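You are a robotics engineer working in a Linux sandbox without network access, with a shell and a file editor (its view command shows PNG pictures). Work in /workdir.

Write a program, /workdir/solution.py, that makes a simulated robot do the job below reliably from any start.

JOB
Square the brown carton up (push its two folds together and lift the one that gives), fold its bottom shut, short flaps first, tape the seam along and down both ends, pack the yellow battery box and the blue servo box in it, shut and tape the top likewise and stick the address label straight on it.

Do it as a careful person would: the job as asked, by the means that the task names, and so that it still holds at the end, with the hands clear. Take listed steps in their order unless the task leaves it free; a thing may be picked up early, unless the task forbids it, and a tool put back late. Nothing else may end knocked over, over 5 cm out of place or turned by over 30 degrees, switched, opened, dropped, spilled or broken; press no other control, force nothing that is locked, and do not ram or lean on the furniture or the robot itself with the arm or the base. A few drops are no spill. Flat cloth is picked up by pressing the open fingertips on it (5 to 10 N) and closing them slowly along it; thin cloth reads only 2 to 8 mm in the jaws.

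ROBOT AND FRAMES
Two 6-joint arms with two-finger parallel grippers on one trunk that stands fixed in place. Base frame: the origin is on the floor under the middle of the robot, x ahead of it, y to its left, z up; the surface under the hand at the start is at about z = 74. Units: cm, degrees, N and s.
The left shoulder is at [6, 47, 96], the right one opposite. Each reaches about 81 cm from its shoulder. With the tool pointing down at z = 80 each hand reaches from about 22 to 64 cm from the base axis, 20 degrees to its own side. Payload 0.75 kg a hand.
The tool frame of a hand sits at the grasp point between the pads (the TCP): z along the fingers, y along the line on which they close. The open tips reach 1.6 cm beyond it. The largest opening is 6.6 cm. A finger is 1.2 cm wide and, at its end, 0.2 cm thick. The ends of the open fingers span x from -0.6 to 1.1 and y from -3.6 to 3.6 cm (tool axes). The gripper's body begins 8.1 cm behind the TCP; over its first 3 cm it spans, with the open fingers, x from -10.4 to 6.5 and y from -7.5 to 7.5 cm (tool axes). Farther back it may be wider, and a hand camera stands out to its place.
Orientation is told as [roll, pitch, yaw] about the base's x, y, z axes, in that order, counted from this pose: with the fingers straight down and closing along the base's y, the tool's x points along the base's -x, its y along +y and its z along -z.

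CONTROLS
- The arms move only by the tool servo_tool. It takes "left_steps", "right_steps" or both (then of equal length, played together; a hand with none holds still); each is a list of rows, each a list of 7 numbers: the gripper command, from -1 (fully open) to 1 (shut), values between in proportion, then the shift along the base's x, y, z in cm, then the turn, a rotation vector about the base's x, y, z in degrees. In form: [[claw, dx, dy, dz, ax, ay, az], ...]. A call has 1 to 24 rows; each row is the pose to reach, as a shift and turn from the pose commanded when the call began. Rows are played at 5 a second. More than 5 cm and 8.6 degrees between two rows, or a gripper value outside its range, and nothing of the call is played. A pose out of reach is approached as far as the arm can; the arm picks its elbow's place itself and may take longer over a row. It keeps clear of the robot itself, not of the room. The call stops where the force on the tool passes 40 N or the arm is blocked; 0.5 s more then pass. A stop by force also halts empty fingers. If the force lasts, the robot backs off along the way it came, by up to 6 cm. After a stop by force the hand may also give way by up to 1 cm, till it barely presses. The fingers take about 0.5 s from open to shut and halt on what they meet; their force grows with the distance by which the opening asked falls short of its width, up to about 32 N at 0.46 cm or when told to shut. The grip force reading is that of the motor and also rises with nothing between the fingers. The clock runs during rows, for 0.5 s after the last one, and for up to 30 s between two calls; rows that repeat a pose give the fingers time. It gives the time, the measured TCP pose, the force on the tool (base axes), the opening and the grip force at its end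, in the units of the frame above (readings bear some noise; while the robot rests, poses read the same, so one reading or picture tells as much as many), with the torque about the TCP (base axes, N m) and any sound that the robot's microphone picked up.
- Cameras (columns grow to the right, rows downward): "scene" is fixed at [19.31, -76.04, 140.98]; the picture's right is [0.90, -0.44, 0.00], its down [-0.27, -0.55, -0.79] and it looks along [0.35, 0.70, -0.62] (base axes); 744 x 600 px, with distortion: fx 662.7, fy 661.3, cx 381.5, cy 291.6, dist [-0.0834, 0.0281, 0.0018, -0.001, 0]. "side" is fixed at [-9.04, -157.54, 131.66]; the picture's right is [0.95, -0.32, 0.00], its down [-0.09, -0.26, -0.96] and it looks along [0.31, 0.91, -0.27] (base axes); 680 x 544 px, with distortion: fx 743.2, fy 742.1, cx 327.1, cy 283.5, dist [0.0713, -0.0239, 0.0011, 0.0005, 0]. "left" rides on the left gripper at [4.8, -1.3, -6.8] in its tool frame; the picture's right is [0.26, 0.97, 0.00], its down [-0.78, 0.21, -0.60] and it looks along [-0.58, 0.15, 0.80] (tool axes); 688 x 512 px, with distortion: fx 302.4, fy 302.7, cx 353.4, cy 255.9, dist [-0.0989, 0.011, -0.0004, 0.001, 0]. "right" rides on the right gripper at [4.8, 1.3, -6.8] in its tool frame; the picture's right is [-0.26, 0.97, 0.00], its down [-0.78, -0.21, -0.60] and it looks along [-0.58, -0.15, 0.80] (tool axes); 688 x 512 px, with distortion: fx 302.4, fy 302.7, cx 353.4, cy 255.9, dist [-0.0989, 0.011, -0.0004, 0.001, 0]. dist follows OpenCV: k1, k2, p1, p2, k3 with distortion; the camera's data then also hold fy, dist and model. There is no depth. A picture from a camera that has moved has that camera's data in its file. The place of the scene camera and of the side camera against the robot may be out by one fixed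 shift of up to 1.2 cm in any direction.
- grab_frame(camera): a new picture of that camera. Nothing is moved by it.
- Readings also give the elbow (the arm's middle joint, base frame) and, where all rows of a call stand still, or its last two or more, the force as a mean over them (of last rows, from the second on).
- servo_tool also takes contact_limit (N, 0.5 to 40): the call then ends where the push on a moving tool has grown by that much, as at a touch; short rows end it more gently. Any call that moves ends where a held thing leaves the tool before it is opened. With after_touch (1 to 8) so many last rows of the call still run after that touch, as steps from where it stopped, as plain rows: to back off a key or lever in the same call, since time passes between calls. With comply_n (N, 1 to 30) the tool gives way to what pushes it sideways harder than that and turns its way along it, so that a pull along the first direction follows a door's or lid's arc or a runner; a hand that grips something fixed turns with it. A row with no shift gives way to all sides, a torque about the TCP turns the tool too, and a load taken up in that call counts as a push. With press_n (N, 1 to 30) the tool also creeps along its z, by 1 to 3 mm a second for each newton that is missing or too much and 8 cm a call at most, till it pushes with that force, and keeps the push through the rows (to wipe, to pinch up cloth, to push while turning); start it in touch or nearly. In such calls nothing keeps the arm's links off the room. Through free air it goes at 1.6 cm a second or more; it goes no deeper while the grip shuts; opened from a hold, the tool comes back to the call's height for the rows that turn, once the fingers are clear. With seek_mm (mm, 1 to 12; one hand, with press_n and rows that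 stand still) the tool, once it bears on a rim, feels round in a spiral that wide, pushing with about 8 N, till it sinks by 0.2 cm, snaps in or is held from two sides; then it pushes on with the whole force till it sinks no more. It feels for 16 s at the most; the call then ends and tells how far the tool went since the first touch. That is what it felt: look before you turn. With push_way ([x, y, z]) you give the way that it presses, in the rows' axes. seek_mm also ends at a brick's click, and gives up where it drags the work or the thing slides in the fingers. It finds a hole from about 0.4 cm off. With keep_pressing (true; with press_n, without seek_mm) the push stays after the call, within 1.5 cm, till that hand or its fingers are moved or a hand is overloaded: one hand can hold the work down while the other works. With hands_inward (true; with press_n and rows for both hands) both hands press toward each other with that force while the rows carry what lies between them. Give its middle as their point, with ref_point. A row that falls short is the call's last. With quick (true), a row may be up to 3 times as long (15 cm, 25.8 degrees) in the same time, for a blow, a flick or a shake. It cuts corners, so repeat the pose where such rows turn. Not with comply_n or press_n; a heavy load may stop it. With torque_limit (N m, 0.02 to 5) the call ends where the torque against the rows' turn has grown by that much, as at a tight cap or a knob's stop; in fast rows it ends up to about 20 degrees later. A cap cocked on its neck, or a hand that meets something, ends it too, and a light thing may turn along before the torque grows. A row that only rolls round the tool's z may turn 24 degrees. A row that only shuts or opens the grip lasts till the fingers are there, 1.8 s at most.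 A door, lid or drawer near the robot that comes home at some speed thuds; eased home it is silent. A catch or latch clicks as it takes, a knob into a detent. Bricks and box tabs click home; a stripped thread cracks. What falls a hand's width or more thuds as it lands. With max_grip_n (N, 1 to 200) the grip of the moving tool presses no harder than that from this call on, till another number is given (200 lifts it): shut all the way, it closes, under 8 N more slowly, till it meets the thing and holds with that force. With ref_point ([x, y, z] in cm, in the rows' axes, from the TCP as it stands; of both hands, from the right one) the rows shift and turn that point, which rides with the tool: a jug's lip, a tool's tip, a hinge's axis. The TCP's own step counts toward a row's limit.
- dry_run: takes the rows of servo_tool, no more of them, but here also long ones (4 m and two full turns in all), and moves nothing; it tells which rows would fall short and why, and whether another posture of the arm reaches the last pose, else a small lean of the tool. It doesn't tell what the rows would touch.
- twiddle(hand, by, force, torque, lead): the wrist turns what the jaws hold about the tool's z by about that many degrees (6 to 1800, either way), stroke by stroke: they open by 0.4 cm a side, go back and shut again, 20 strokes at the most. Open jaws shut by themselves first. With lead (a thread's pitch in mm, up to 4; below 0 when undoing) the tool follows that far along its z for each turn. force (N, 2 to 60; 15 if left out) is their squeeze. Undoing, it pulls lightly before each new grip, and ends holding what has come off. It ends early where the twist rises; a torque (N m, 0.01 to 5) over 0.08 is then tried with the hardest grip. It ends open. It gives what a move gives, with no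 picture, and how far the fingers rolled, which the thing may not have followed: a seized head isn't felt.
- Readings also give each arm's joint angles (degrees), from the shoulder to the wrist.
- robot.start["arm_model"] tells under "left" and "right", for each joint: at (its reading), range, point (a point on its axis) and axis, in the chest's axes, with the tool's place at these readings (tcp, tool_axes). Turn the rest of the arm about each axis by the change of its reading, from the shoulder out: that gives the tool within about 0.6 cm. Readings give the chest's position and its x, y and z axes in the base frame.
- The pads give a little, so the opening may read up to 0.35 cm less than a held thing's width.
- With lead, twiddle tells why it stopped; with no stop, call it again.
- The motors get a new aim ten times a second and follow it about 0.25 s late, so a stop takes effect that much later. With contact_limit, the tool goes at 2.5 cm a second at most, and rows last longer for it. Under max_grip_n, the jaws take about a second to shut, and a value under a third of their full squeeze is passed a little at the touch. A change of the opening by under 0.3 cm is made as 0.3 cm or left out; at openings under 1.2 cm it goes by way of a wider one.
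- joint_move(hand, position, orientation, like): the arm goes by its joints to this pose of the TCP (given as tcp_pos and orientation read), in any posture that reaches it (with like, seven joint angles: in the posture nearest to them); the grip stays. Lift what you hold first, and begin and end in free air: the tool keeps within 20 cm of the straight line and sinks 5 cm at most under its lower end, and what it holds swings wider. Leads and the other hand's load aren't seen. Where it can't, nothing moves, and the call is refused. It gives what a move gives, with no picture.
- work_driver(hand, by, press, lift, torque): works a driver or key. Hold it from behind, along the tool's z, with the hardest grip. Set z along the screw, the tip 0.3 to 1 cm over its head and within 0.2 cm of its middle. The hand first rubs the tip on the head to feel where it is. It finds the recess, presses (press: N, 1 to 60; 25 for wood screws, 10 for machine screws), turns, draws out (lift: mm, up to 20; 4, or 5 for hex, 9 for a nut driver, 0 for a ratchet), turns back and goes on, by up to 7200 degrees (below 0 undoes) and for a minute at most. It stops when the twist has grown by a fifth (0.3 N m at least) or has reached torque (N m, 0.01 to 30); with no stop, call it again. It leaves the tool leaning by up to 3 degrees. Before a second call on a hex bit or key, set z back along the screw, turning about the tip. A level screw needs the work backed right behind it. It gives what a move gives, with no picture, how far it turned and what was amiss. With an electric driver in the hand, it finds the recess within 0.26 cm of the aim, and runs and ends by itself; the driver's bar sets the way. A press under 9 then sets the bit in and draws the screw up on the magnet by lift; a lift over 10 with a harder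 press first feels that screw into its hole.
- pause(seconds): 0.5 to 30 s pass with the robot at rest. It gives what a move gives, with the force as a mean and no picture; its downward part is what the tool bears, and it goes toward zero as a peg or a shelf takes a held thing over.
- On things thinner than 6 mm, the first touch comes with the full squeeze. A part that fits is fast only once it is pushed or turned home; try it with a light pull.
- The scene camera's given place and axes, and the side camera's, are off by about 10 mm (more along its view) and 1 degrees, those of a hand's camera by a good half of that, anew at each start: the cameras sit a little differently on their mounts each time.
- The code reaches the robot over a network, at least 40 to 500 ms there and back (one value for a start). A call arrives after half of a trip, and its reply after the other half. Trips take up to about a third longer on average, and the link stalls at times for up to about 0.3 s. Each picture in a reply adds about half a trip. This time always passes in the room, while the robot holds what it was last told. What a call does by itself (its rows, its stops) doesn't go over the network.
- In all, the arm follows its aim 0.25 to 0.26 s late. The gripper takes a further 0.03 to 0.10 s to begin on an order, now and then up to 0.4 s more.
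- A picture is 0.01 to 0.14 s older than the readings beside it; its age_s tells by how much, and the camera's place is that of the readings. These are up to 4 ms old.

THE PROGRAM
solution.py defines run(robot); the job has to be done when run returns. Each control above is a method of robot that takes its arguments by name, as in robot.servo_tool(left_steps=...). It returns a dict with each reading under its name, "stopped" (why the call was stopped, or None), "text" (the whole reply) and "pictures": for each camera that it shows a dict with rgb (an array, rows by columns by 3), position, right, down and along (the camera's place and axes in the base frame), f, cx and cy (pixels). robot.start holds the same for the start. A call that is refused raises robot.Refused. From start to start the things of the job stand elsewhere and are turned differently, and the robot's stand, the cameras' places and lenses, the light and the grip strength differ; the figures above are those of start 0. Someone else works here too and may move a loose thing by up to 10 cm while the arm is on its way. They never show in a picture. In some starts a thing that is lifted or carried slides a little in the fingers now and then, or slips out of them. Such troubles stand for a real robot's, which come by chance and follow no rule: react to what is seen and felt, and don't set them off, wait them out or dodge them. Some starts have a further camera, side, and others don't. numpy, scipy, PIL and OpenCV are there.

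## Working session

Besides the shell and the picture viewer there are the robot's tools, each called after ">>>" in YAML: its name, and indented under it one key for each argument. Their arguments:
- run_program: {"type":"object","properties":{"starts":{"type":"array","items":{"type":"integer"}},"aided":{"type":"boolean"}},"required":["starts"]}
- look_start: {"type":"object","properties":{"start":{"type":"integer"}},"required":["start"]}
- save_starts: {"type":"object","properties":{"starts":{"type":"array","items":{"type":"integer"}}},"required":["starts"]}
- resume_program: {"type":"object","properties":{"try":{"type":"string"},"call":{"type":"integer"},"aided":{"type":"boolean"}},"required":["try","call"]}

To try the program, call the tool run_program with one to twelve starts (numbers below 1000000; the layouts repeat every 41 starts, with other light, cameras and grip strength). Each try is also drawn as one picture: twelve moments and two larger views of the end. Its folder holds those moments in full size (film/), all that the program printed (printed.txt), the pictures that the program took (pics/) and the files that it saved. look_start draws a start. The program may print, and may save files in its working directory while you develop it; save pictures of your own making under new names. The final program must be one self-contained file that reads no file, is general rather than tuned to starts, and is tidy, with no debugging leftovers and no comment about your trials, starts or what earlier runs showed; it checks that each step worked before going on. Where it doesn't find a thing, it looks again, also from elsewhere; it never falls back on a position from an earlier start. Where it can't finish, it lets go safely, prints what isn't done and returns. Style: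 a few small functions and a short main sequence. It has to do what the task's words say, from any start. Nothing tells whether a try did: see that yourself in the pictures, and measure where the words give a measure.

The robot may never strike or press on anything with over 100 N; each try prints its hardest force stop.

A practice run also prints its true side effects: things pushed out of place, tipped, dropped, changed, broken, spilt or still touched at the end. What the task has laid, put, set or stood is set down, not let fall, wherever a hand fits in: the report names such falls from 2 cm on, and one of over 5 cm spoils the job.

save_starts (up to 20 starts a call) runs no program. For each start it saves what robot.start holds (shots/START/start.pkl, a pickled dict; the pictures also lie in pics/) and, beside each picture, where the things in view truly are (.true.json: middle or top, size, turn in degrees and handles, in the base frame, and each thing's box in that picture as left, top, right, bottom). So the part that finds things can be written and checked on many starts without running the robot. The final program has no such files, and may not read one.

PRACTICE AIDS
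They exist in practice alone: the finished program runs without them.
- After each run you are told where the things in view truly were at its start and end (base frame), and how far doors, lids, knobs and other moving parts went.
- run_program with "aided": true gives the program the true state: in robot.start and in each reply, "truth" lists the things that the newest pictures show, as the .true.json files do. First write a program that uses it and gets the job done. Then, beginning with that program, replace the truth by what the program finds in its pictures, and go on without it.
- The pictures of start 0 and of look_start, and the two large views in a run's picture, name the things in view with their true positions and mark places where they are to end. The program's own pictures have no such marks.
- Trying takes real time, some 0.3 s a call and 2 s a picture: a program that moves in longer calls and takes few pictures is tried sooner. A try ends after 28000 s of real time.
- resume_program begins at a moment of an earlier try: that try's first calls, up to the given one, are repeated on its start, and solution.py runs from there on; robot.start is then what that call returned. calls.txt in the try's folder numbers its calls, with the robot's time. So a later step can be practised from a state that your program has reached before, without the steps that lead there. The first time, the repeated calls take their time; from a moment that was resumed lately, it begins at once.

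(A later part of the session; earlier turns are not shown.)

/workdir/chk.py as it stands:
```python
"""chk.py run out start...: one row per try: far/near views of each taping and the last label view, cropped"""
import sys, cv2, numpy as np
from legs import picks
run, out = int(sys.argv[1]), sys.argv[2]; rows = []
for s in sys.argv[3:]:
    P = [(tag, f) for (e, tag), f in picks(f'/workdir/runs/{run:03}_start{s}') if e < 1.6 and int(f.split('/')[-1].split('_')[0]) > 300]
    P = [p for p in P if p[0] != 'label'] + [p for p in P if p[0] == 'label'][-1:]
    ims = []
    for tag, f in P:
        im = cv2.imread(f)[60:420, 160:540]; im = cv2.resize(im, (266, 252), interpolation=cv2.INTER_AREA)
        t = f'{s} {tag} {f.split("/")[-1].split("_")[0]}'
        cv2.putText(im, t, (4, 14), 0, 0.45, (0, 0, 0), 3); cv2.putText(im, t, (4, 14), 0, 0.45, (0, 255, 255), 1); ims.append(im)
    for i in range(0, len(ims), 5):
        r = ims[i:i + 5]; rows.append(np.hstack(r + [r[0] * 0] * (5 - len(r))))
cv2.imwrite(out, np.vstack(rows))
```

View /workdir/v/a.png

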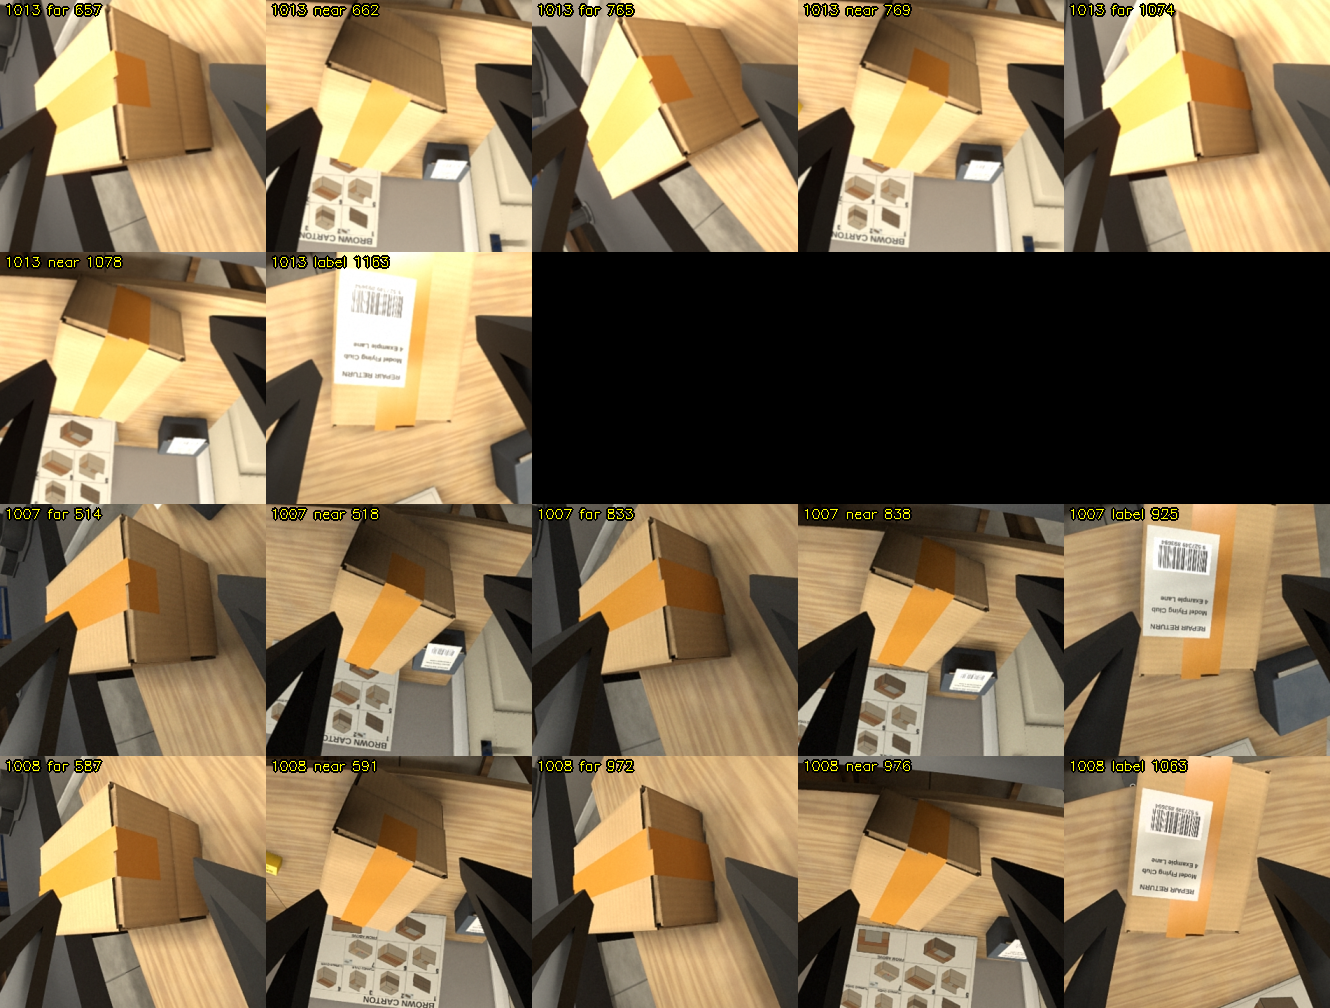

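View /workdir/v/b.png

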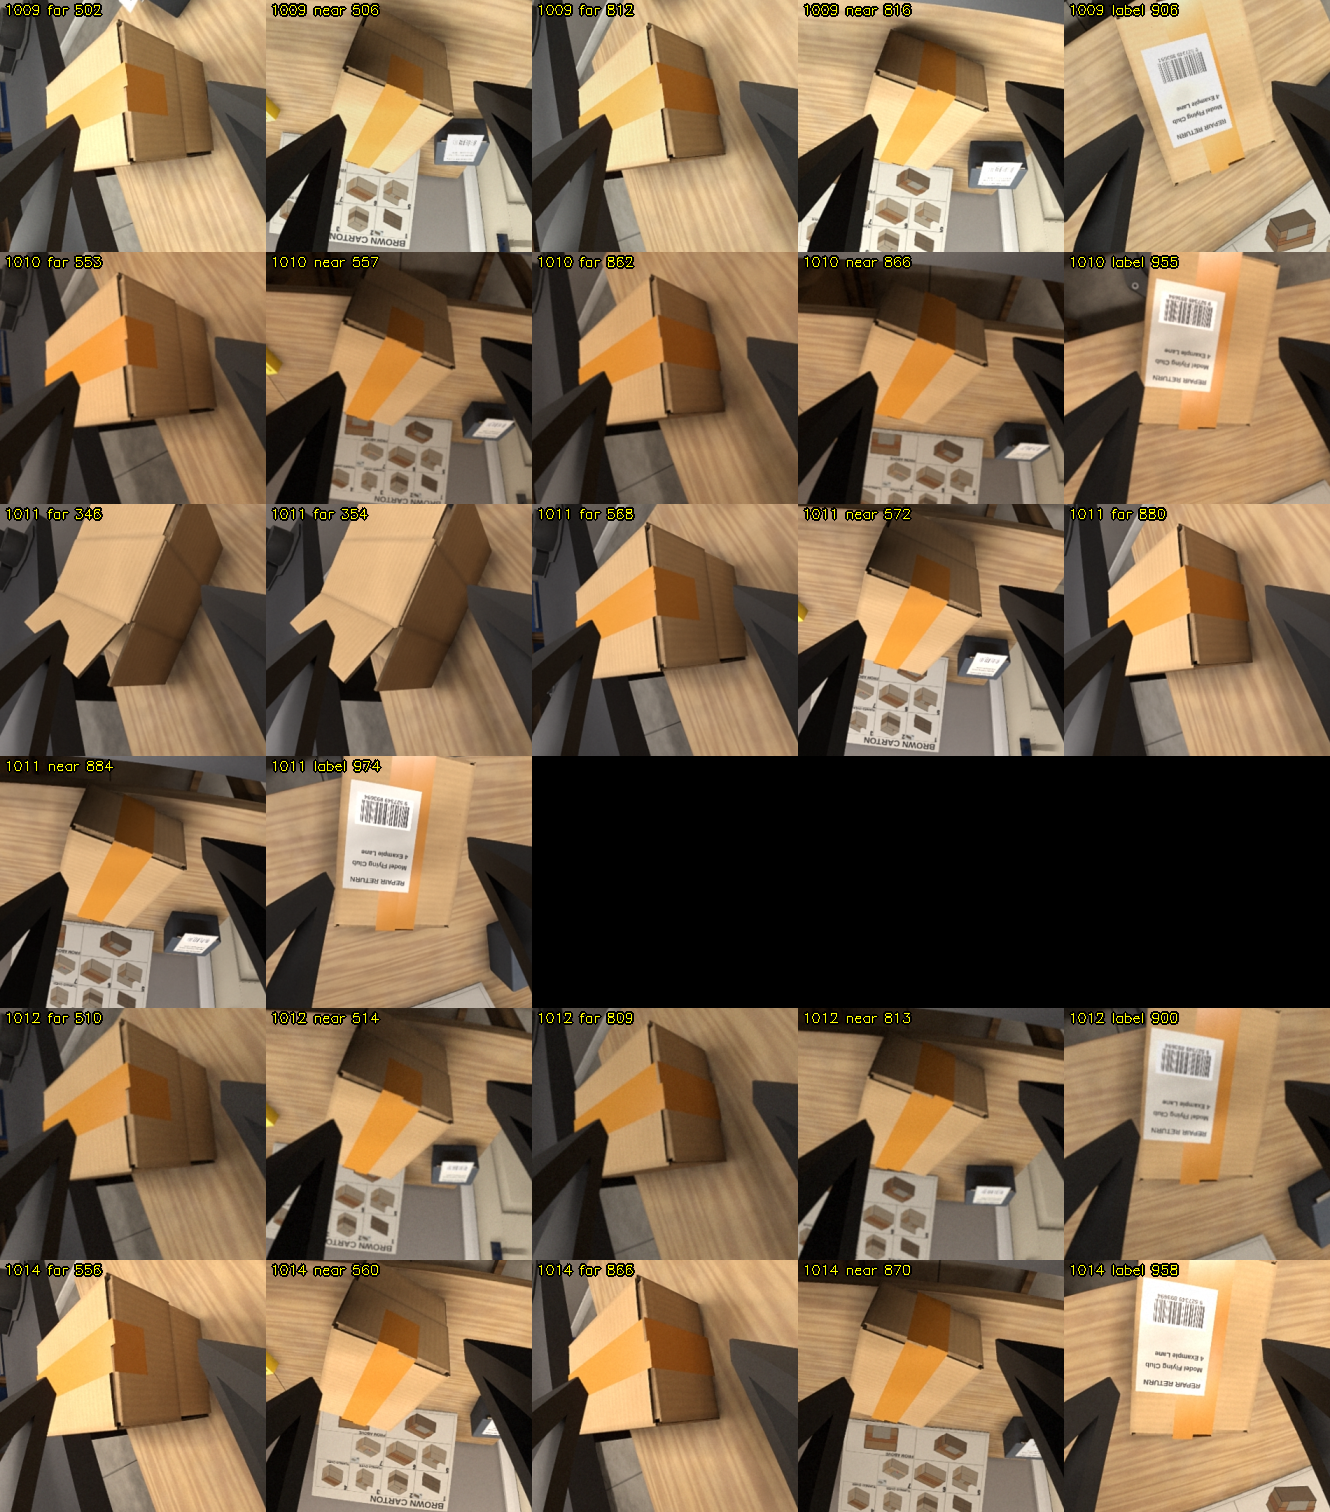

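>>> run_program:
  starts: [1015,1016,1017,1018,1019,1020,1021,1022]

```text
start 1015: the program ran to its end; ended at 886 s after 336 calls; force stops 0; side effects: none; picture: runs/132_start1015/film.png
truly, at the start (base frame, cm): brown carton middle [49.6, -2.7, 74.2], turned -90.0 degrees; yellow battery box middle [35.5, 8.8, 75.7], turned -176.0 degrees; brown carton inside top [45.6, -2.7, 81.3], turned -90.0 degrees; blue servo box middle [35.3, 18.0, 75.4], turned 156.0 degrees; address label middle [55.7, 16.6, 81.5], turned -77.0 degrees; label feeder middle [58.3, 17.2, 77.7], turned -77.0 degrees; brown carton back bottom flap middle [41.4, -16.6, 75.1], turned to 0.0 degrees (shut 90.0, open 0.0); brown carton front bottom flap middle [41.4, -2.6, 74.2], turned to 0.0 degrees (shut 90.0, open 0.0); brown carton left bottom flap middle [41.8, 0.4, 74.8], turned to 0.0 degrees (shut 90.0, open 0.0); brown carton left wall middle [49.6, 0.3, 74.8], turned to 2.0 degrees (shut 90.0, open 0.0); brown carton right bottom flap middle [41.7, -19.7, 74.4], turned to -0.0 degrees (shut 90.0, open 0.0); brown carton left top flap middle [57.3, 0.3, 74.8], turned to 0.0 degrees (shut 90.0, open 0.0); brown carton back wall middle [49.5, -16.7, 75.1], turned to 178.0 degrees (shut 90.0, open 0.0); brown carton right wall middle [49.5, -19.7, 74.4], turned to 2.0 degrees (shut 90.0, open 0.0); brown carton front top flap middle [57.7, -2.7, 74.2], turned to 0.0 degrees (shut 90.0, open 0.0); brown carton back top flap middle [57.6, -16.7, 75.1], turned to 0.0 degrees (shut 90.0, open 0.0)
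truly, at the end (base frame, cm): brown carton middle [49.6, -2.7, 74.2], turned -90.0 degrees; yellow battery box middle [48.5, -43.0, 75.7], turned 20.0 degrees; brown carton inside top [45.6, -2.7, 81.3], turned -90.0 degrees; blue servo box middle [31.6, 2.9, 76.4], turned 20.0 degrees; address label middle [55.7, 16.6, 81.5], turned -77.0 degrees; red tape gun middle [44.9, -57.6, 76.9], turned 2.0 degrees
truly, parts that move: brown carton back bottom flap turns from 90 (shut) to 0 (open) degrees: 0 at the start, 0 to 0 on the way, 0 at the end; brown carton front bottom flap turns from 90 (shut) to 0 (open) degrees: 0 at the start, 0 to 0 on the way, 0 at the end; brown carton left bottom flap turns from 90 (shut) to 0 (open) degrees: 0 at the start, 0 to 0 on the way, 0 at the end; brown carton left wall turns from 90 (shut) to 0 (open) degrees: 2 at the start, 2 to 2 on the way, 2 at the end; brown carton right bottom flap turns from 90 (shut) to 0 (open) degrees: -0 at the start, -0 to -0 on the way, -0 at the end; brown carton left top flap turns from 90 (shut) to 0 (open) degrees: 0 at the start, 0 to 0 on the way, 0 at the end; brown carton back wall turns from 90 (shut) to 0 (open) degrees: 178 at the start, 178 to 178 on the way, 178 at the end; brown carton right wall turns from 90 (shut) to 0 (open) degrees: 2 at the start, 2 to 2 on the way, 2 at the end
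the blue box is not in the fingers
not to be seen: blue
not to be seen: blue
not to be seen: blue
Not done: moving the boxes aside, squaring the carton up, standing it up, folding the short bottom flaps, shutting and taping the bottom, turning the carton over, packing the yellow box, packing the blue box, folding the short top flaps, shutting and taping the top, sticking the label on, putting the tape gun back, taking the hands away

start 1016: the program ran to its end; ended at 2071 s after 883 calls; force stops 0; side effects: none; picture: runs/132_start1016/film.png
truly, at the start (base frame, cm): brown carton middle [43.0, -13.5, 74.2], turned -90.0 degrees; yellow battery box middle [46.7, 4.2, 75.7], turned 99.0 degrees; brown carton inside top [39.0, -13.5, 81.3], turned -90.0 degrees; blue servo box middle [33.7, 11.0, 75.4], turned 17.0 degrees; address label middle [58.0, 8.0, 81.5], turned -90.0 degrees; brown carton back bottom flap middle [34.9, -27.5, 75.1], turned to 0.0 degrees (shut 90.0, open 0.0); brown carton back wall middle [43.0, -27.5, 75.1], turned to 178.0 degrees (shut 90.0, open 0.0); brown carton right bottom flap middle [35.3, -30.5, 74.4], turned to -0.0 degrees (shut 90.0, open 0.0); brown carton front bottom flap middle [34.9, -13.5, 74.2], turned to 0.0 degrees (shut 90.0, open 0.0); brown carton left bottom flap middle [35.3, -10.5, 74.8], turned to 0.0 degrees (shut 90.0, open 0.0); brown carton right wall middle [43.0, -30.5, 74.4], turned to 2.0 degrees (shut 90.0, open 0.0); brown carton left wall middle [43.0, -10.5, 74.8], turned to 2.0 degrees (shut 90.0, open 0.0); brown carton back top flap middle [51.1, -27.5, 75.1], turned to 0.0 degrees (shut 90.0, open 0.0); brown carton right top flap middle [50.7, -30.5, 74.4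], turned to -0.0 degrees (shut 90.0, open 0.0); brown carton front top flap middle [51.1, -13.5, 74.2], turned to 0.0 degrees (shut 90.0, open 0.0); brown carton left top flap middle [50.7, -10.5, 74.8], turned to 0.0 degrees (shut 90.0, open 0.0)
truly, at the end (base frame, cm): brown carton middle [34.9, -19.0, 78.7], turned 160.0 degrees; yellow battery box middle [36.9, -11.9, 76.1], turned 69.0 degrees; brown carton inside top [37.3, -12.3, 74.8], turned 160.0 degrees; blue servo box middle [37.6, -10.5, 79.2], turned -110.0 degrees; address label middle [36.3, -15.0, 83.5], turned -110.0 degrees; red tape gun middle [47.4, -49.4, 76.9], turned 1.0 degrees
truly, parts that move: brown carton back bottom flap turns from 90 (shut) to 0 (open) degrees: 0 at the start, -46.2 to 90.9 on the way, 90 at the end; brown carton back wall turns from 90 (shut) to 0 (open) degrees: 178 at the start, 45 to 178 on the way, 91.3 at the end; brown carton right bottom flap turns from 90 (shut) to 0 (open) degrees: -0 at the start, -0.5 to 171.2 on the way, 94.7 at the end; brown carton front bottom flap turns from 90 (shut) to 0 (open) degrees: 0 at the start, -1.4 to 91.2 on the way, 90 at the end; brown carton left bottom flap turns from 90 (shut) to 0 (open) degrees: 0 at the start, 0 to 170.1 on the way, 93.6 at the end; brown carton right wall turns from 90 (shut) to 0 (open) degrees: 2 at the start, 2 to 135 on the way, 88.7 at the end; brown carton left wall turns from 90 (shut) to 0 (open) degrees: 2 at the start, 2 to 135 on the way, 88.7 at the end; brown carton back top flap turns from 90 (shut) to 0 (open) degrees: 0 at the start, -0.4 to 90.7 on the way, 90.5 at the end

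start 1017: the program ran to its end; ended at 2256 s after 896 calls; force stops 0; side effects: none; picture: runs/132_start1017/film.png
truly, at the start (base frame, cm): brown carton middle [42.8, -14.0, 74.2], turned -86.0 degrees; yellow battery box middle [47.0, 8.1, 75.7], turned 86.0 degrees; brown carton inside top [38.8, -14.2, 81.3], turned -86.0 degrees; blue servo box middle [30.6, 0.0, 75.4], turned 82.0 degrees; address label middle [62.9, 8.1, 81.5], turned -87.0 degrees; brown carton left bottom flap middle [34.9, -11.5, 74.8], turned to 0.0 degrees (shut 90.0, open 0.0); brown carton front bottom flap middle [34.7, -14.5, 74.2], turned to 0.0 degrees (shut 90.0, open 0.0); brown carton left wall middle [42.6, -11.0, 74.8], turned to 2.0 degrees (shut 90.0, open 0.0); brown carton back bottom flap middle [35.6, -28.5, 75.1], turned to 0.0 degrees (shut 90.0, open 0.0); brown carton back wall middle [43.7, -27.9, 75.1], turned to 178.0 degrees (shut 90.0, open 0.0); brown carton right bottom flap middle [36.1, -31.4, 74.4], turned to -0.0 degrees (shut 90.0, open 0.0); brown carton right wall middle [43.9, -31.0, 74.4], turned to 2.0 degrees (shut 90.0, open 0.0); brown carton left top flap middle [50.3, -10.5, 74.8], turned to 0.0 degrees (shut 90.0, open 0.0); brown carton front top flap middle [50.9, -13.5, 74.2], turned to 0.0 degrees (shut 90.0, open 0.0); brown carton back top flap middle [51.8, -27.4, 75.1], turned to 0.0 degrees (shut 90.0, open 0.0); brown carton right top flap middle [51.6, -30.4, 74.4], turned to -0.0 degrees (shut 90.0, open 0.0)
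truly, at the end (base frame, cm): brown carton middle [33.9, -19.1, 78.7], turned 160.0 degrees; yellow battery box middle [36.2, -11.6, 76.1], turned 71.0 degrees; brown carton inside top [36.3, -12.4, 74.8], turned 160.0 degrees; blue servo box middle [36.4, -10.9, 79.2], turned 71.0 degrees; address label middle [34.9, -15.1, 83.5], turned -111.0 degrees; red tape gun middle [50.7, -44.6, 76.9], turned 5.0 degrees
truly, parts that move: brown carton left bottom flap turns from 90 (shut) to 0 (open) degrees: 0 at the start, 0 to 170.8 on the way, 94.2 at the end; brown carton front bottom flap turns from 90 (shut) to 0 (open) degrees: 0 at the start, -2.1 to 90.8 on the way, 90 at the end; brown carton left wall turns from 90 (shut) to 0 (open) degrees: 2 at the start, 2 to 135 on the way, 87.3 at the end; brown carton back bottom flap turns from 90 (shut) to 0 (open) degrees: 0 at the start, -49.5 to 90.6 on the way, 90 at the end; brown carton back wall turns from 90 (shut) to 0 (open) degrees: 178 at the start, 45 to 178 on the way, 92.7 at the end; brown carton right bottom flap turns from 90 (shut) to 0 (open) degrees: -0 at the start, -0.3 to 171.4 on the way, 96.4 at the end; brown carton right wall turns from 90 (shut) to 0 (open) degrees: 2 at the start, 2 to 135 on the way, 87.3 at the end; brown carton left top flap turns from 90 (shut) to 0 (open) degrees: 0 at the start, 0 to 169.2 on the way, 94.2 at the end

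start 1018: the program ran to its end; ended at 2164 s after 887 calls; force stops 0; side effects: none; picture: runs/132_start1018/film.png
truly, at the start (base frame, cm): brown carton middle [28.5, -4.5, 74.2], turned -86.0 degrees; yellow battery box middle [38.9, 14.6, 75.7], turned -118.0 degrees; brown carton inside top [24.6, -4.8, 81.3], turned -86.0 degrees; blue servo box middle [49.3, -5.0, 75.4], turned 72.0 degrees; address label middle [51.8, 19.0, 81.5], turned -97.0 degrees; brown carton back wall middle [29.6, -18.5, 75.1], turned to 178.0 degrees (shut 90.0, open 0.0); brown carton back top flap middle [37.7, -17.9, 75.1], turned to 0.0 degrees (shut 90.0, open 0.0); brown carton right wall middle [29.8, -21.5, 74.4], turned to 2.0 degrees (shut 90.0, open 0.0); brown carton right top flap middle [37.6, -20.9, 74.4], turned to -0.0 degrees (shut 90.0, open 0.0); brown carton back bottom flap middle [21.5, -19.1, 75.1], turned to 0.0 degrees (shut 90.0, open 0.0); brown carton front top flap middle [36.7, -3.9, 74.2], turned to 0.0 degrees (shut 90.0, open 0.0); brown carton left top flap middle [36.0, -0.9, 74.8], turned to 0.0 degrees (shut 90.0, open 0.0); brown carton left wall middle [28.3, -1.5, 74.8], turned to 2.0 degrees (shut 90.0, open 0.0); brown carton right bottom flap middle [22.1, -22.1, 74.4], turned to -0.0 degrees (shut 90.0, open 0.0); label feeder middle [54.4, 18.7, 77.7], turned -97.0 degrees; brown carton front bottom flap middle [20.4, -5.2, 74.2], turned to 0.0 degrees (shut 90.0, open 0.0)
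truly, at the end (base frame, cm): brown carton middle [34.6, -19.0, 78.7], turned 160.0 degrees; yellow battery box middle [36.9, -11.8, 76.1], turned -110.0 degrees; brown carton inside top [37.0, -12.3, 74.8], turned 160.0 degrees; blue servo box middle [37.3, -10.5, 79.2], turned 70.0 degrees; address label middle [35.6, -15.0, 83.5], turned -111.0 degrees; red tape gun middle [42.4, -37.4, 76.9], turned 2.0 degrees
truly, parts that move: brown carton back wall turns from 90 (shut) to 0 (open) degrees: 178 at the start, 45 to 178 on the way, 92.8 at the end; brown carton back top flap turns from 90 (shut) to 0 (open) degrees: 0 at the start, -2.6 to 90.4 on the way, 90.3 at the end; brown carton right wall turns from 90 (shut) to 0 (open) degrees: 2 at the start, 2 to 135 on the way, 87.2 at the end; brown carton right top flap turns from 90 (shut) to 0 (open) degrees: -0 at the start, -0 to 166.4 on the way, 90.9 at the end; brown carton back bottom flap turns from 90 (shut) to 0 (open) degrees: 0 at the start, -50.9 to 90.6 on the way, 90 at the end; brown carton front top flap turns from 90 (shut) to 0 (open) degrees: 0 at the start, -2.1 to 90.5 on the way, 90.4 at the end; brown carton left top flap turns from 90 (shut) to 0 (open) degrees: 0 at the start, 0 to 168 on the way, 95.6 at the end; brown carton left wall turns from 90 (shut) to 0 (open) degrees: 2 at the start, 2 to 135 on the way, 87.2 at the end
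a move was cut short (stopped in row 10 (right hand): the held thing left the tool; the commanded pose is now the measured one)

start 1019: the program ran to its end; ended at 2282 s after 870 calls; force stops 0; side effects: none; picture: runs/132_start1019/film.png
truly, at the start (base frame, cm): brown carton middle [47.1, -15.5, 74.2], turned -87.0 degrees; yellow battery box middle [37.1, -0.3, 75.7], turned 5.0 degrees; brown carton inside top [43.1, -15.7, 81.3], turned -87.0 degrees; blue servo box middle [34.0, 9.7, 75.4], turned 38.0 degrees; address label middle [54.1, 6.6, 81.5], turned -109.0 degrees; brown carton back bottom flap middle [39.7, -29.9, 75.1], turned to 0.0 degrees (shut 90.0, open 0.0); brown carton back wall middle [47.9, -29.4, 75.1], turned to 178.0 degrees (shut 90.0, open 0.0); brown carton right bottom flap middle [40.3, -32.9, 74.4], turned to -0.0 degrees (shut 90.0, open 0.0); brown carton right wall middle [48.0, -32.5, 74.4], turned to 2.0 degrees (shut 90.0, open 0.0); brown carton back top flap middle [56.0, -29.0, 75.1], turned to 0.0 degrees (shut 90.0, open 0.0); brown carton right top flap middle [55.8, -32.0, 74.4], turned to -0.0 degrees (shut 90.0, open 0.0); red tape gun middle [50.2, -48.8, 76.9], turned 0.0 degrees; brown carton front bottom flap middle [38.9, -15.9, 74.2], turned to 0.0 degrees (shut 90.0, open 0.0); brown carton left bottom flap middle [39.2, -12.9, 74.8], turned to 0.0 degrees (shut 90.0, open 0.0); brown carton left wall middle [46.9, -12.5, 74.8], turned to 2.0 degrees (shut 90.0, open 0.0); brown carton front top flap middle [55.2, -15.0, 74.2], turned to 0.0 degrees (shut 90.0, open 0.0)
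truly, at the end (base frame, cm): brown carton middle [34.6, -19.1, 78.7], turned 161.0 degrees; yellow battery box middle [36.7, -12.0, 76.1], turned 70.0 degrees; brown carton inside top [37.0, -12.3, 74.8], turned 161.0 degrees; blue servo box middle [37.3, -10.8, 79.2], turned 70.0 degrees; address label middle [35.7, -15.1, 83.5], turned -110.0 degrees; red tape gun middle [50.1, -48.9, 76.9], turned -2.0 degrees
truly, parts that move: brown carton back bottom flap turns from 90 (shut) to 0 (open) degrees: 0 at the start, -47.9 to 90.7 on the way, 90 at the end; brown carton back wall turns from 90 (shut) to 0 (open) degrees: 178 at the start, 45 to 178 on the way, 92.7 at the end; brown carton right bottom flap turns from 90 (shut) to 0 (open) degrees: -0 at the start, -1 to 172 on the way, 96.2 at the end; brown carton right wall turns from 90 (shut) to 0 (open) degrees: 2 at the start, 2 to 135 on the way, 87.3 at the end; brown carton back top flap turns from 90 (shut) to 0 (open) degrees: 0 at the start, -0.7 to 90.5 on the way, 90.2 at the end; brown carton right top flap turns from 90 (shut) to 0 (open) degrees: -0 at the start, -0 to 172 on the way, 97 at the end; brown carton front bottom flap turns from 90 (shut) to 0 (open) degrees: 0 at the start, -1.7 to 90.9 on the way, 90 at the end; brown carton left bottom flap turns from 90 (shut) to 0 (open) degrees: 0 at the start, 0 to 171.6 on the way, 95.2 at the end
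a move was cut short (stopped in row 7 (right hand): the held thing left the tool; the commanded pose is now the measured one)

start 1020: the program ran to its end; ended at 2249 s after 903 calls; force stops 0; side effects: none; picture: runs/132_start1020/film.png
truly, at the start (base frame, cm): brown carton middle [42.7, -13.7, 74.2], turned -78.0 degrees; yellow battery box middle [50.4, 9.1, 75.7], turned -70.0 degrees; brown carton inside top [38.8, -14.5, 81.3], turned -78.0 degrees; blue servo box middle [40.9, 5.3, 75.4], turned 99.0 degrees; address label middle [62.2, 9.0, 81.5], turned -88.0 degrees; brown carton back bottom flap middle [37.6, -29.0, 75.1], turned to 0.0 degrees (shut 90.0, open 0.0); brown carton front bottom flap middle [34.7, -15.3, 74.2], turned to 0.0 degrees (shut 90.0, open 0.0); brown carton right bottom flap middle [38.6, -31.9, 74.4], turned to -0.0 degrees (shut 90.0, open 0.0); brown carton back wall middle [45.5, -27.4, 75.1], turned to 178.0 degrees (shut 90.0, open 0.0); brown carton left bottom flap middle [34.5, -12.3, 74.8], turned to 0.0 degrees (shut 90.0, open 0.0); brown carton right wall middle [46.1, -30.3, 74.4], turned to 2.0 degrees (shut 90.0, open 0.0); brown carton left wall middle [42.0, -10.7, 74.8], turned to 2.0 degrees (shut 90.0, open 0.0); label feeder middle [64.8, 9.1, 77.7], turned -88.0 degrees; brown carton left top flap middle [49.6, -9.1, 74.8], turned to 0.0 degrees (shut 90.0, open 0.0); brown carton back top flap middle [53.5, -25.7, 75.1], turned to 0.0 degrees (shut 90.0, open 0.0); brown carton right top flap middle [53.7, -28.7, 74.4], turned to -0.0 degrees (shut 90.0, open 0.0)
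truly, at the end (base frame, cm): brown carton middle [34.1, -19.1, 78.7], turned 160.0 degrees; yellow battery box middle [36.5, -11.5, 76.1], turned -110.0 degrees; brown carton inside top [36.6, -12.4, 74.8], turned 160.0 degrees; blue servo box middle [36.8, -10.7, 79.2], turned 70.0 degrees; address label middle [35.3, -15.1, 83.5], turned -111.0 degrees; red tape gun middle [45.3, -45.7, 76.9], turned -2.0 degrees
truly, parts that move: brown carton back bottom flap turns from 90 (shut) to 0 (open) degrees: 0 at the start, -49.8 to 90.7 on the way, 90 at the end; brown carton front bottom flap turns from 90 (shut) to 0 (open) degrees: 0 at the start, -0.8 to 90.7 on the way, 90 at the end; brown carton right bottom flap turns from 90 (shut) to 0 (open) degrees: -0 at the start, -0.9 to 169.2 on the way, 93.5 at the end; brown carton back wall turns from 90 (shut) to 0 (open) degrees: 178 at the start, 45 to 178 on the way, 92.8 at the end; brown carton left bottom flap turns from 90 (shut) to 0 (open) degrees: 0 at the start, 0 to 169.8 on the way, 93.4 at the end; brown carton right wall turns from 90 (shut) to 0 (open) degrees: 2 at the start, 2 to 135 on the way, 87.2 at the end; brown carton left wall turns from 90 (shut) to 0 (open) degrees: 2 at the start, 2 to 135 on the way, 87.2 at the end; brown carton left top flap turns from 90 (shut) to 0 (open) degrees: 0 at the start, -0.7 to 168.3 on the way, 96.3 at the end

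start 1021: the program ran to its end; ended at 2137 s after 880 calls; force stops 0; side effects: none; picture: runs/132_start1021/film.png
truly, at the start (base frame, cm): brown carton middle [40.9, -14.6, 74.2], turned -89.0 degrees; yellow battery box middle [43.5, 4.6, 75.7], turned 155.0 degrees; brown carton inside top [37.0, -14.7, 81.3], turned -89.0 degrees; blue servo box middle [31.7, 1.2, 75.4], turned -12.0 degrees; address label middle [59.0, 8.9, 81.5], turned -97.0 degrees; brown carton back bottom flap middle [33.2, -28.8, 75.1], turned to 0.0 degrees (shut 90.0, open 0.0); brown carton back wall middle [41.3, -28.6, 75.1], turned to 178.0 degrees (shut 90.0, open 0.0); brown carton right bottom flap middle [33.6, -31.8, 74.4], turned to -0.0 degrees (shut 90.0, open 0.0); brown carton front bottom flap middle [32.8, -14.8, 74.2], turned to 0.0 degrees (shut 90.0, open 0.0); brown carton left bottom flap middle [33.1, -11.8, 74.8], turned to 0.0 degrees (shut 90.0, open 0.0); brown carton left wall middle [40.8, -11.6, 74.8], turned to 2.0 degrees (shut 90.0, open 0.0); brown carton back top flap middle [49.4, -28.4, 75.1], turned to 0.0 degrees (shut 90.0, open 0.0); brown carton front top flap middle [49.1, -14.4, 74.2], turned to 0.0 degrees (shut 90.0, open 0.0); brown carton left top flap middle [48.6, -11.4, 74.8], turned to 0.0 degrees (shut 90.0, open 0.0); label feeder middle [61.6, 8.5, 77.7], turned -97.0 degrees; red tape gun middle [44.9, -44.7, 76.9], turned -1.0 degrees
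truly, at the end (base frame, cm): brown carton middle [34.8, -19.1, 78.7], turned 159.0 degrees; yellow battery box middle [37.1, -11.8, 76.1], turned 69.0 degrees; brown carton inside top [37.3, -12.4, 74.8], turned 159.0 degrees; blue servo box middle [37.6, -10.5, 79.2], turned 70.0 degrees; address label middle [35.5, -15.0, 83.5], turned -111.0 degrees; red tape gun middle [44.7, -44.9, 76.9], turned -2.0 degrees
truly, parts that move: brown carton back bottom flap turns from 90 (shut) to 0 (open) degrees: 0 at the start, -47.3 to 90.6 on the way, 90 at the end; brown carton back wall turns from 90 (shut) to 0 (open) degrees: 178 at the start, 45 to 178 on the way, 92.7 at the end; brown carton right bottom flap turns from 90 (shut) to 0 (open) degrees: -0 at the start, -0.4 to 170.3 on the way, 95.3 at the end; brown carton front bottom flap turns from 90 (shut) to 0 (open) degrees: 0 at the start, -1 to 90.8 on the way, 90 at the end; brown carton left bottom flap turns from 90 (shut) to 0 (open) degrees: 0 at the start, 0 to 170.1 on the way, 93.9 at the end; brown carton left wall turns from 90 (shut) to 0 (open) degrees: 2 at the start, 2 to 135 on the way, 87.3 at the end; brown carton back top flap turns from 90 (shut) to 0 (open) degrees: 0 at the start, -0.1 to 90.5 on the way, 90.4 at the end; brown carton front top flap turns from 90 (shut) to 0 (open) degrees: 0 at the start, -1.9 to 90.5 on the way, 90.4 at the end

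start 1022: the program ran to its end; ended at 2151 s after 935 calls; force stops 1, the hardest at 43 N; side effects: none; picture: runs/132_start1022/film.png
truly, at the start (base frame, cm): brown carton middle [39.0, 0.8, 74.2], turned -100.0 degrees; yellow battery box middle [49.6, 15.2, 75.7], turned -89.0 degrees; brown carton inside top [35.1, 1.5, 81.3], turned -100.0 degrees; blue servo box middle [59.3, -1.3, 75.4], turned 58.0 degrees; address label middle [58.0, 18.0, 81.5], turned -90.0 degrees; brown carton back wall middle [36.6, -13.0, 75.1], turned to 178.0 degrees (shut 90.0, open 0.0); brown carton back bottom flap middle [28.6, -11.6, 75.1], turned to 0.0 degrees (shut 90.0, open 0.0); brown carton right wall middle [36.0, -16.0, 74.4], turned to 2.0 degrees (shut 90.0, open 0.0); brown carton right bottom flap middle [28.4, -14.6, 74.4], turned to -0.0 degrees (shut 90.0, open 0.0); brown carton back top flap middle [44.6, -14.4, 75.1], turned to 0.0 degrees (shut 90.0, open 0.0); brown carton right top flap middle [43.7, -17.3, 74.4], turned to -0.0 degrees (shut 90.0, open 0.0); brown carton front bottom flap middle [31.0, 2.2, 74.2], turned to 0.0 degrees (shut 90.0, open 0.0); brown carton left wall middle [39.5, 3.7, 74.8], turned to 2.0 degrees (shut 90.0, open 0.0); brown carton left bottom flap middle [31.9, 5.1, 74.8], turned to 0.0 degrees (shut 90.0, open 0.0); brown carton front top flap middle [47.0, -0.6, 74.2], turned to 0.0 degrees (shut 90.0, open 0.0); brown carton left top flap middle [47.2, 2.4, 74.8], turned to 0.0 degrees (shut 90.0, open 0.0)
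truly, at the end (base frame, cm): brown carton middle [34.7, -18.6, 78.7], turned 160.0 degrees; yellow battery box middle [37.2, -11.3, 76.1], turned -109.0 degrees; brown carton inside top [37.2, -11.9, 74.8], turned 160.0 degrees; blue servo box middle [37.6, -9.9, 79.2], turned 70.0 degrees; address label middle [35.4, -14.5, 83.5], turned -111.0 degrees; red tape gun middle [43.6, -38.4, 76.9], turned 4.0 degrees
truly, parts that move: brown carton back wall turns from 90 (shut) to 0 (open) degrees: 178 at the start, 45 to 178 on the way, 92.7 at the end; brown carton back bottom flap turns from 90 (shut) to 0 (open) degrees: 0 at the start, -50 to 90.6 on the way, 90 at the end; brown carton right wall turns from 90 (shut) to 0 (open) degrees: 2 at the start, 2 to 135 on the way, 87.3 at the end; brown carton right bottom flap turns from 90 (shut) to 0 (open) degrees: -0 at the start, -0.6 to 170.1 on the way, 92.8 at the end; brown carton back top flap turns from 90 (shut) to 0 (open) degrees: 0 at the start, -0.6 to 90.4 on the way, 90.2 at the end; brown carton right top flap turns from 90 (shut) to 0 (open) degrees: -0 at the start, -0 to 163.6 on the way, 89.9 at the end; brown carton front bottom flap turns from 90 (shut) to 0 (open) degrees: 0 at the start, 0 to 90.8 on the way, 90 at the end; brown carton left wall turns from 90 (shut) to 0 (open) degrees: 2 at the start, 2 to 135 on the way, 87.3 at the end
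a move was cut short (stopped in row 1 (right hand): the force on the tool passed its limit at 43 N (the readings are from after the stop); the commanded pose is now the measured one)
a move was cut short (stopped in row 6 (right hand): the held thing left the tool; the commanded pose is now the measured one)
a move was cut short (stopped in row 8 (right hand): the held thing left the tool; the commanded pose is now the measured one)
```

```bash
cd /workdir; ls runs/132_start1015/pics | grep png | tr '\n' ' '; cat src/i_pack.py | cut -c1-160
```

```text
000_left.png 000_right.png 000_scene.png 000_side.png 012_left.png 018_left.png 022_left.png 027_left.png 032_left.png 038_left.png 043_left.png 055_right.png 059_right.png 064_right.png 069_right.png 074_right.png 078_right.png 083_right.png 092_right.png 094_right.png 109_right.png 114_left.png 125_right.png 143_left.png 146_left.png 170_right.png 175_right.png 185_right.png 194_left.png 203_right.png 212_left.png 215_left.png 224_right.png 227_right.png 231_right.png 234_right.png 241_right.png 250_left.png 259_right.png 268_left.png 277_right.png 281_right.png 290_left.png 298_right.png 307_left.png 310_left.png 319_right.png 322_right.png 325_right.png 328_right.png 335_right.png 344_left.png 353_right.png 361_left.png 364_left.png 373_right.png 376_right.png 379_right.png 382_right.png 

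# ---------------------------------------------------------------- turning the carton over and packing it

def clamping(bot, frame, height, half, lean, roll):
    """Both hands' poses with their open fingertips that far from a middle, rolled about the line between them."""
    goals = {}
    for arm, out in ((bot.L, frame.v), (bot.R, -frame.v)):
        R = tool(-out, np.cross(turn(frame.v, 10 - roll) @ UP, out)) @ turn(Y, -lean * np.sign(cos(roll)))
        goals[arm] = frame.at(0, 0, height) + (half + extent(R, OPEN, -out)) * out, R, OPEN
    return goals


def roll_over(bot, carton):
    """Both hands take the carton by its long walls and roll it, low over the table, onto its taped bottom."""
    def go(*stops, **options):
        poses = [clamping(bot, *stop) for stop in stops]
        bot.check(bot.go({arm: [goals[arm] for goals in poses] for arm in bot.arms}, **options))
        ct(bot, stops[-1])  #DEV

    u, v = feeder_corners(bot, carton.pose).T
    shift, high, low = np.clip(u[v < 28].min(initial=9) - 3, -4, 0), 10.2, UPRIGHT + FLAP - 10.2
    start = Frame(np.r_[carton.at(shift, 0, 0)[:2], carton.pose[2]])
    end = Frame((min(36, feeder_corners(bot, (0, 0, 0))[:, 0].min() - 9.5), -15, 0))
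    rise(bot, *bot.arms, height=99)
    bot.travel(clamping(bot, start, 24, 11, 8, 0))
    bot.reach({arm: [goal] for arm, goal in clamping(bot, start, high, 9, 8, 0).items()}, step=1.5)
    for half in np.arange(7.2, 5.5, -0.25):
        go((start, high, half, 8, 0), step=0.6)
        if (bot.L.force - bot.R.force) @ carton.v / 2 > 13:
            break
    else:
        raise Trouble('the carton is not between the hands')
    go((start, 12, half, 8, 0), (end, 14, half, 0, 0), step=1, sweep=3)
    go(*[(end, np.interp(a, (0, 45, 135, 180), (14, 17, 14, 9)), half, 0, a) for a in range(15, 181, 15)])
    shot(bot, 'rolled', ('side',))  #DEV
    bot.places['carton'], bot.rim, bot.flaps = np.r_[end.at(shift, 0, 0)[:2], 0], UPRIGHT, np.zeros(4)
    bot.taped = False
    go((end, low + 1.5, half, 10, 180), (end, low, half, 10, 180), step=0.7)
    go((end, low, 7.6, 14, 180), (end, low + 1, 10, 25, 180), step=0.7)
    go((end, 25, 13, 25, 180), free=True)


def turn_over(bot):
    if bot.rim == ON_FLAPS:
        roll_over(bot, see_standing(bot))
    stand_aside(bot, *bot.arms)
    place_carton(bot, see_standing(bot), SHORT_WAY)


PACKED = {'yellow': (0.7, CARD), 'blue': (1.8, CARD + 3.5)}     # place across the carton, and height
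PACK_GRIP, PACK_LEAN = 3.2, -24                                 # so the hand fits between the flaps


def lies_ready(bot, colour):
    dx, dy, turned = bot.places[colour] - bot.parking[colour]
    return np.hypot(dx, dy) < 3 and abs(wrap(turned, 180)) < 25


def plan_packing(bot, colour, _foot):
    """Like plan_grasp, but with the hold in which the hand fits between the flaps."""
    if not lies_ready(bot, colour):
        raise Trouble(f'the {colour} box does not lie ready')
    (x, y, way), wanted = bot.places[colour], bot.parking[colour][2]
    return bot.R, Frame((x, y, wanted + wrap(way - wanted, 180))), (PACK_LEAN, PACK_GRIP - PACKED[colour][0]), 0


def see_slip(view, colour, hold):
    """How far the box has slid along itself and upward in the fingers, and how far it has tipped."""
    (p, R), (p0, R0) = view.hand, box_hold(Frame((0, 0, 0)), colour, 0, *hold)
    faces = block(BOXES[colour]) + TABLE * UP - p0
    x = fit([view], lambda x: np.array([p + (faces @ turn(Y, k[3]).T + k[:3]) @ R0 @ R.T for k in x]),
            np.zeros(4), (0.5, 0.1, 0.4, 6), 1500, 0.3)[0]
    print('   slip', x)  #DEV
    return x[0], x[2], x[3]


def lower_box(bot, carton, colour, hold):
    """Carries the box over the flaps and down to its place in the carton, and lets go."""
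    def packed(height):
        return box_hold(Frame(np.r_[carton.at(0, v, 0)[:2], carton.pose[2] + 90]), colour, foot + height, *hold)

    arm, (v, foot) = bot.R, PACKED[colour]
    p, R = packed(21 - foot)
    inland = np.maximum(arm.aim, (46, -99, 0))      # it goes up well away from the table's edge
    for stops in ([(inland,), (point(inland + 0.1 * (p - inland), p[2]),)], [(p, R)]):
        bot.check(bot.go({arm: stops}, free=True))
        along, up, tipped = see_slip(photo(bot, arm), colour, hold)
        if abs(along) > 0.9 or abs(up) > 1 or abs(tipped) > 15 or arm.width < 2:
            raise Trouble(f'the {colour} box has slipped')
    bot.reach({arm: [packed(17.5 - foot)]})
    why = bot.go({arm: [packed(-up)]}, step=0.8)
    bt(bot, colour, 'down')  #DEV
    if why or arm.p[2] - arm.aim[2] > 0.8:
        bot.go({arm: [packed(21 - foot)]}, step=1.2, free=True)
        raise Trouble(f'the {colour} box does not go down to its place')
    bot.grip(arm, BOXES[colour][1] + 1.4)
    bot.check(bot.go({arm: [packed(17 - foot)]}, step=1.2, free=True))


def is_packed(bot, colour):
    carton, foot = Frame(bot.places['carton']), PACKED[colour][1]
    make_way(bot, bot.R)
    pose = find_box(look(bot, bot.R, carton.at(0, 0, foot + 3), 28 - foot), colour, foot)
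    print('   packed at', None if pose is None else carton.local(point(pose, 0)), pose)  #DEV
    return pose is not None and np.all(np.abs(carton.local(point(pose, 0))[:2]) < (5, 4))


def pack_box(bot, colour):
    carton = place_carton(bot, see_standing(bot), SHORT_WAY)
    if bot.places[colour] is None and is_packed(bot, colour):
        return
    if bot.places[colour] is None or not lies_ready(bot, colour):
        park_box(bot, colour)
    arm, hold = pick_box(bot, colour, 0.0, plan_packing)
    start = arm.aim, arm.aim_R
    try:
        lower_box(bot, carton, colour, hold)
    except Trouble:
        if arm.width > 2 and arm.grip == SHUT:
            bot.go({arm: [(point(start[0], arm.aim[2]), start[1]), (start[0] - 4.3 * UP,)]}, step=1.5)
        raise
    bot.places[colour] = None
    if not is_packed(bot, colour):
        raise Trouble(f'the {colour} box is not in the carton')


def pack_yellow(bot):
    pack_box(bot, 'yellow')


def pack_blue(bot):
    pack_box(bot, 'blue')
```

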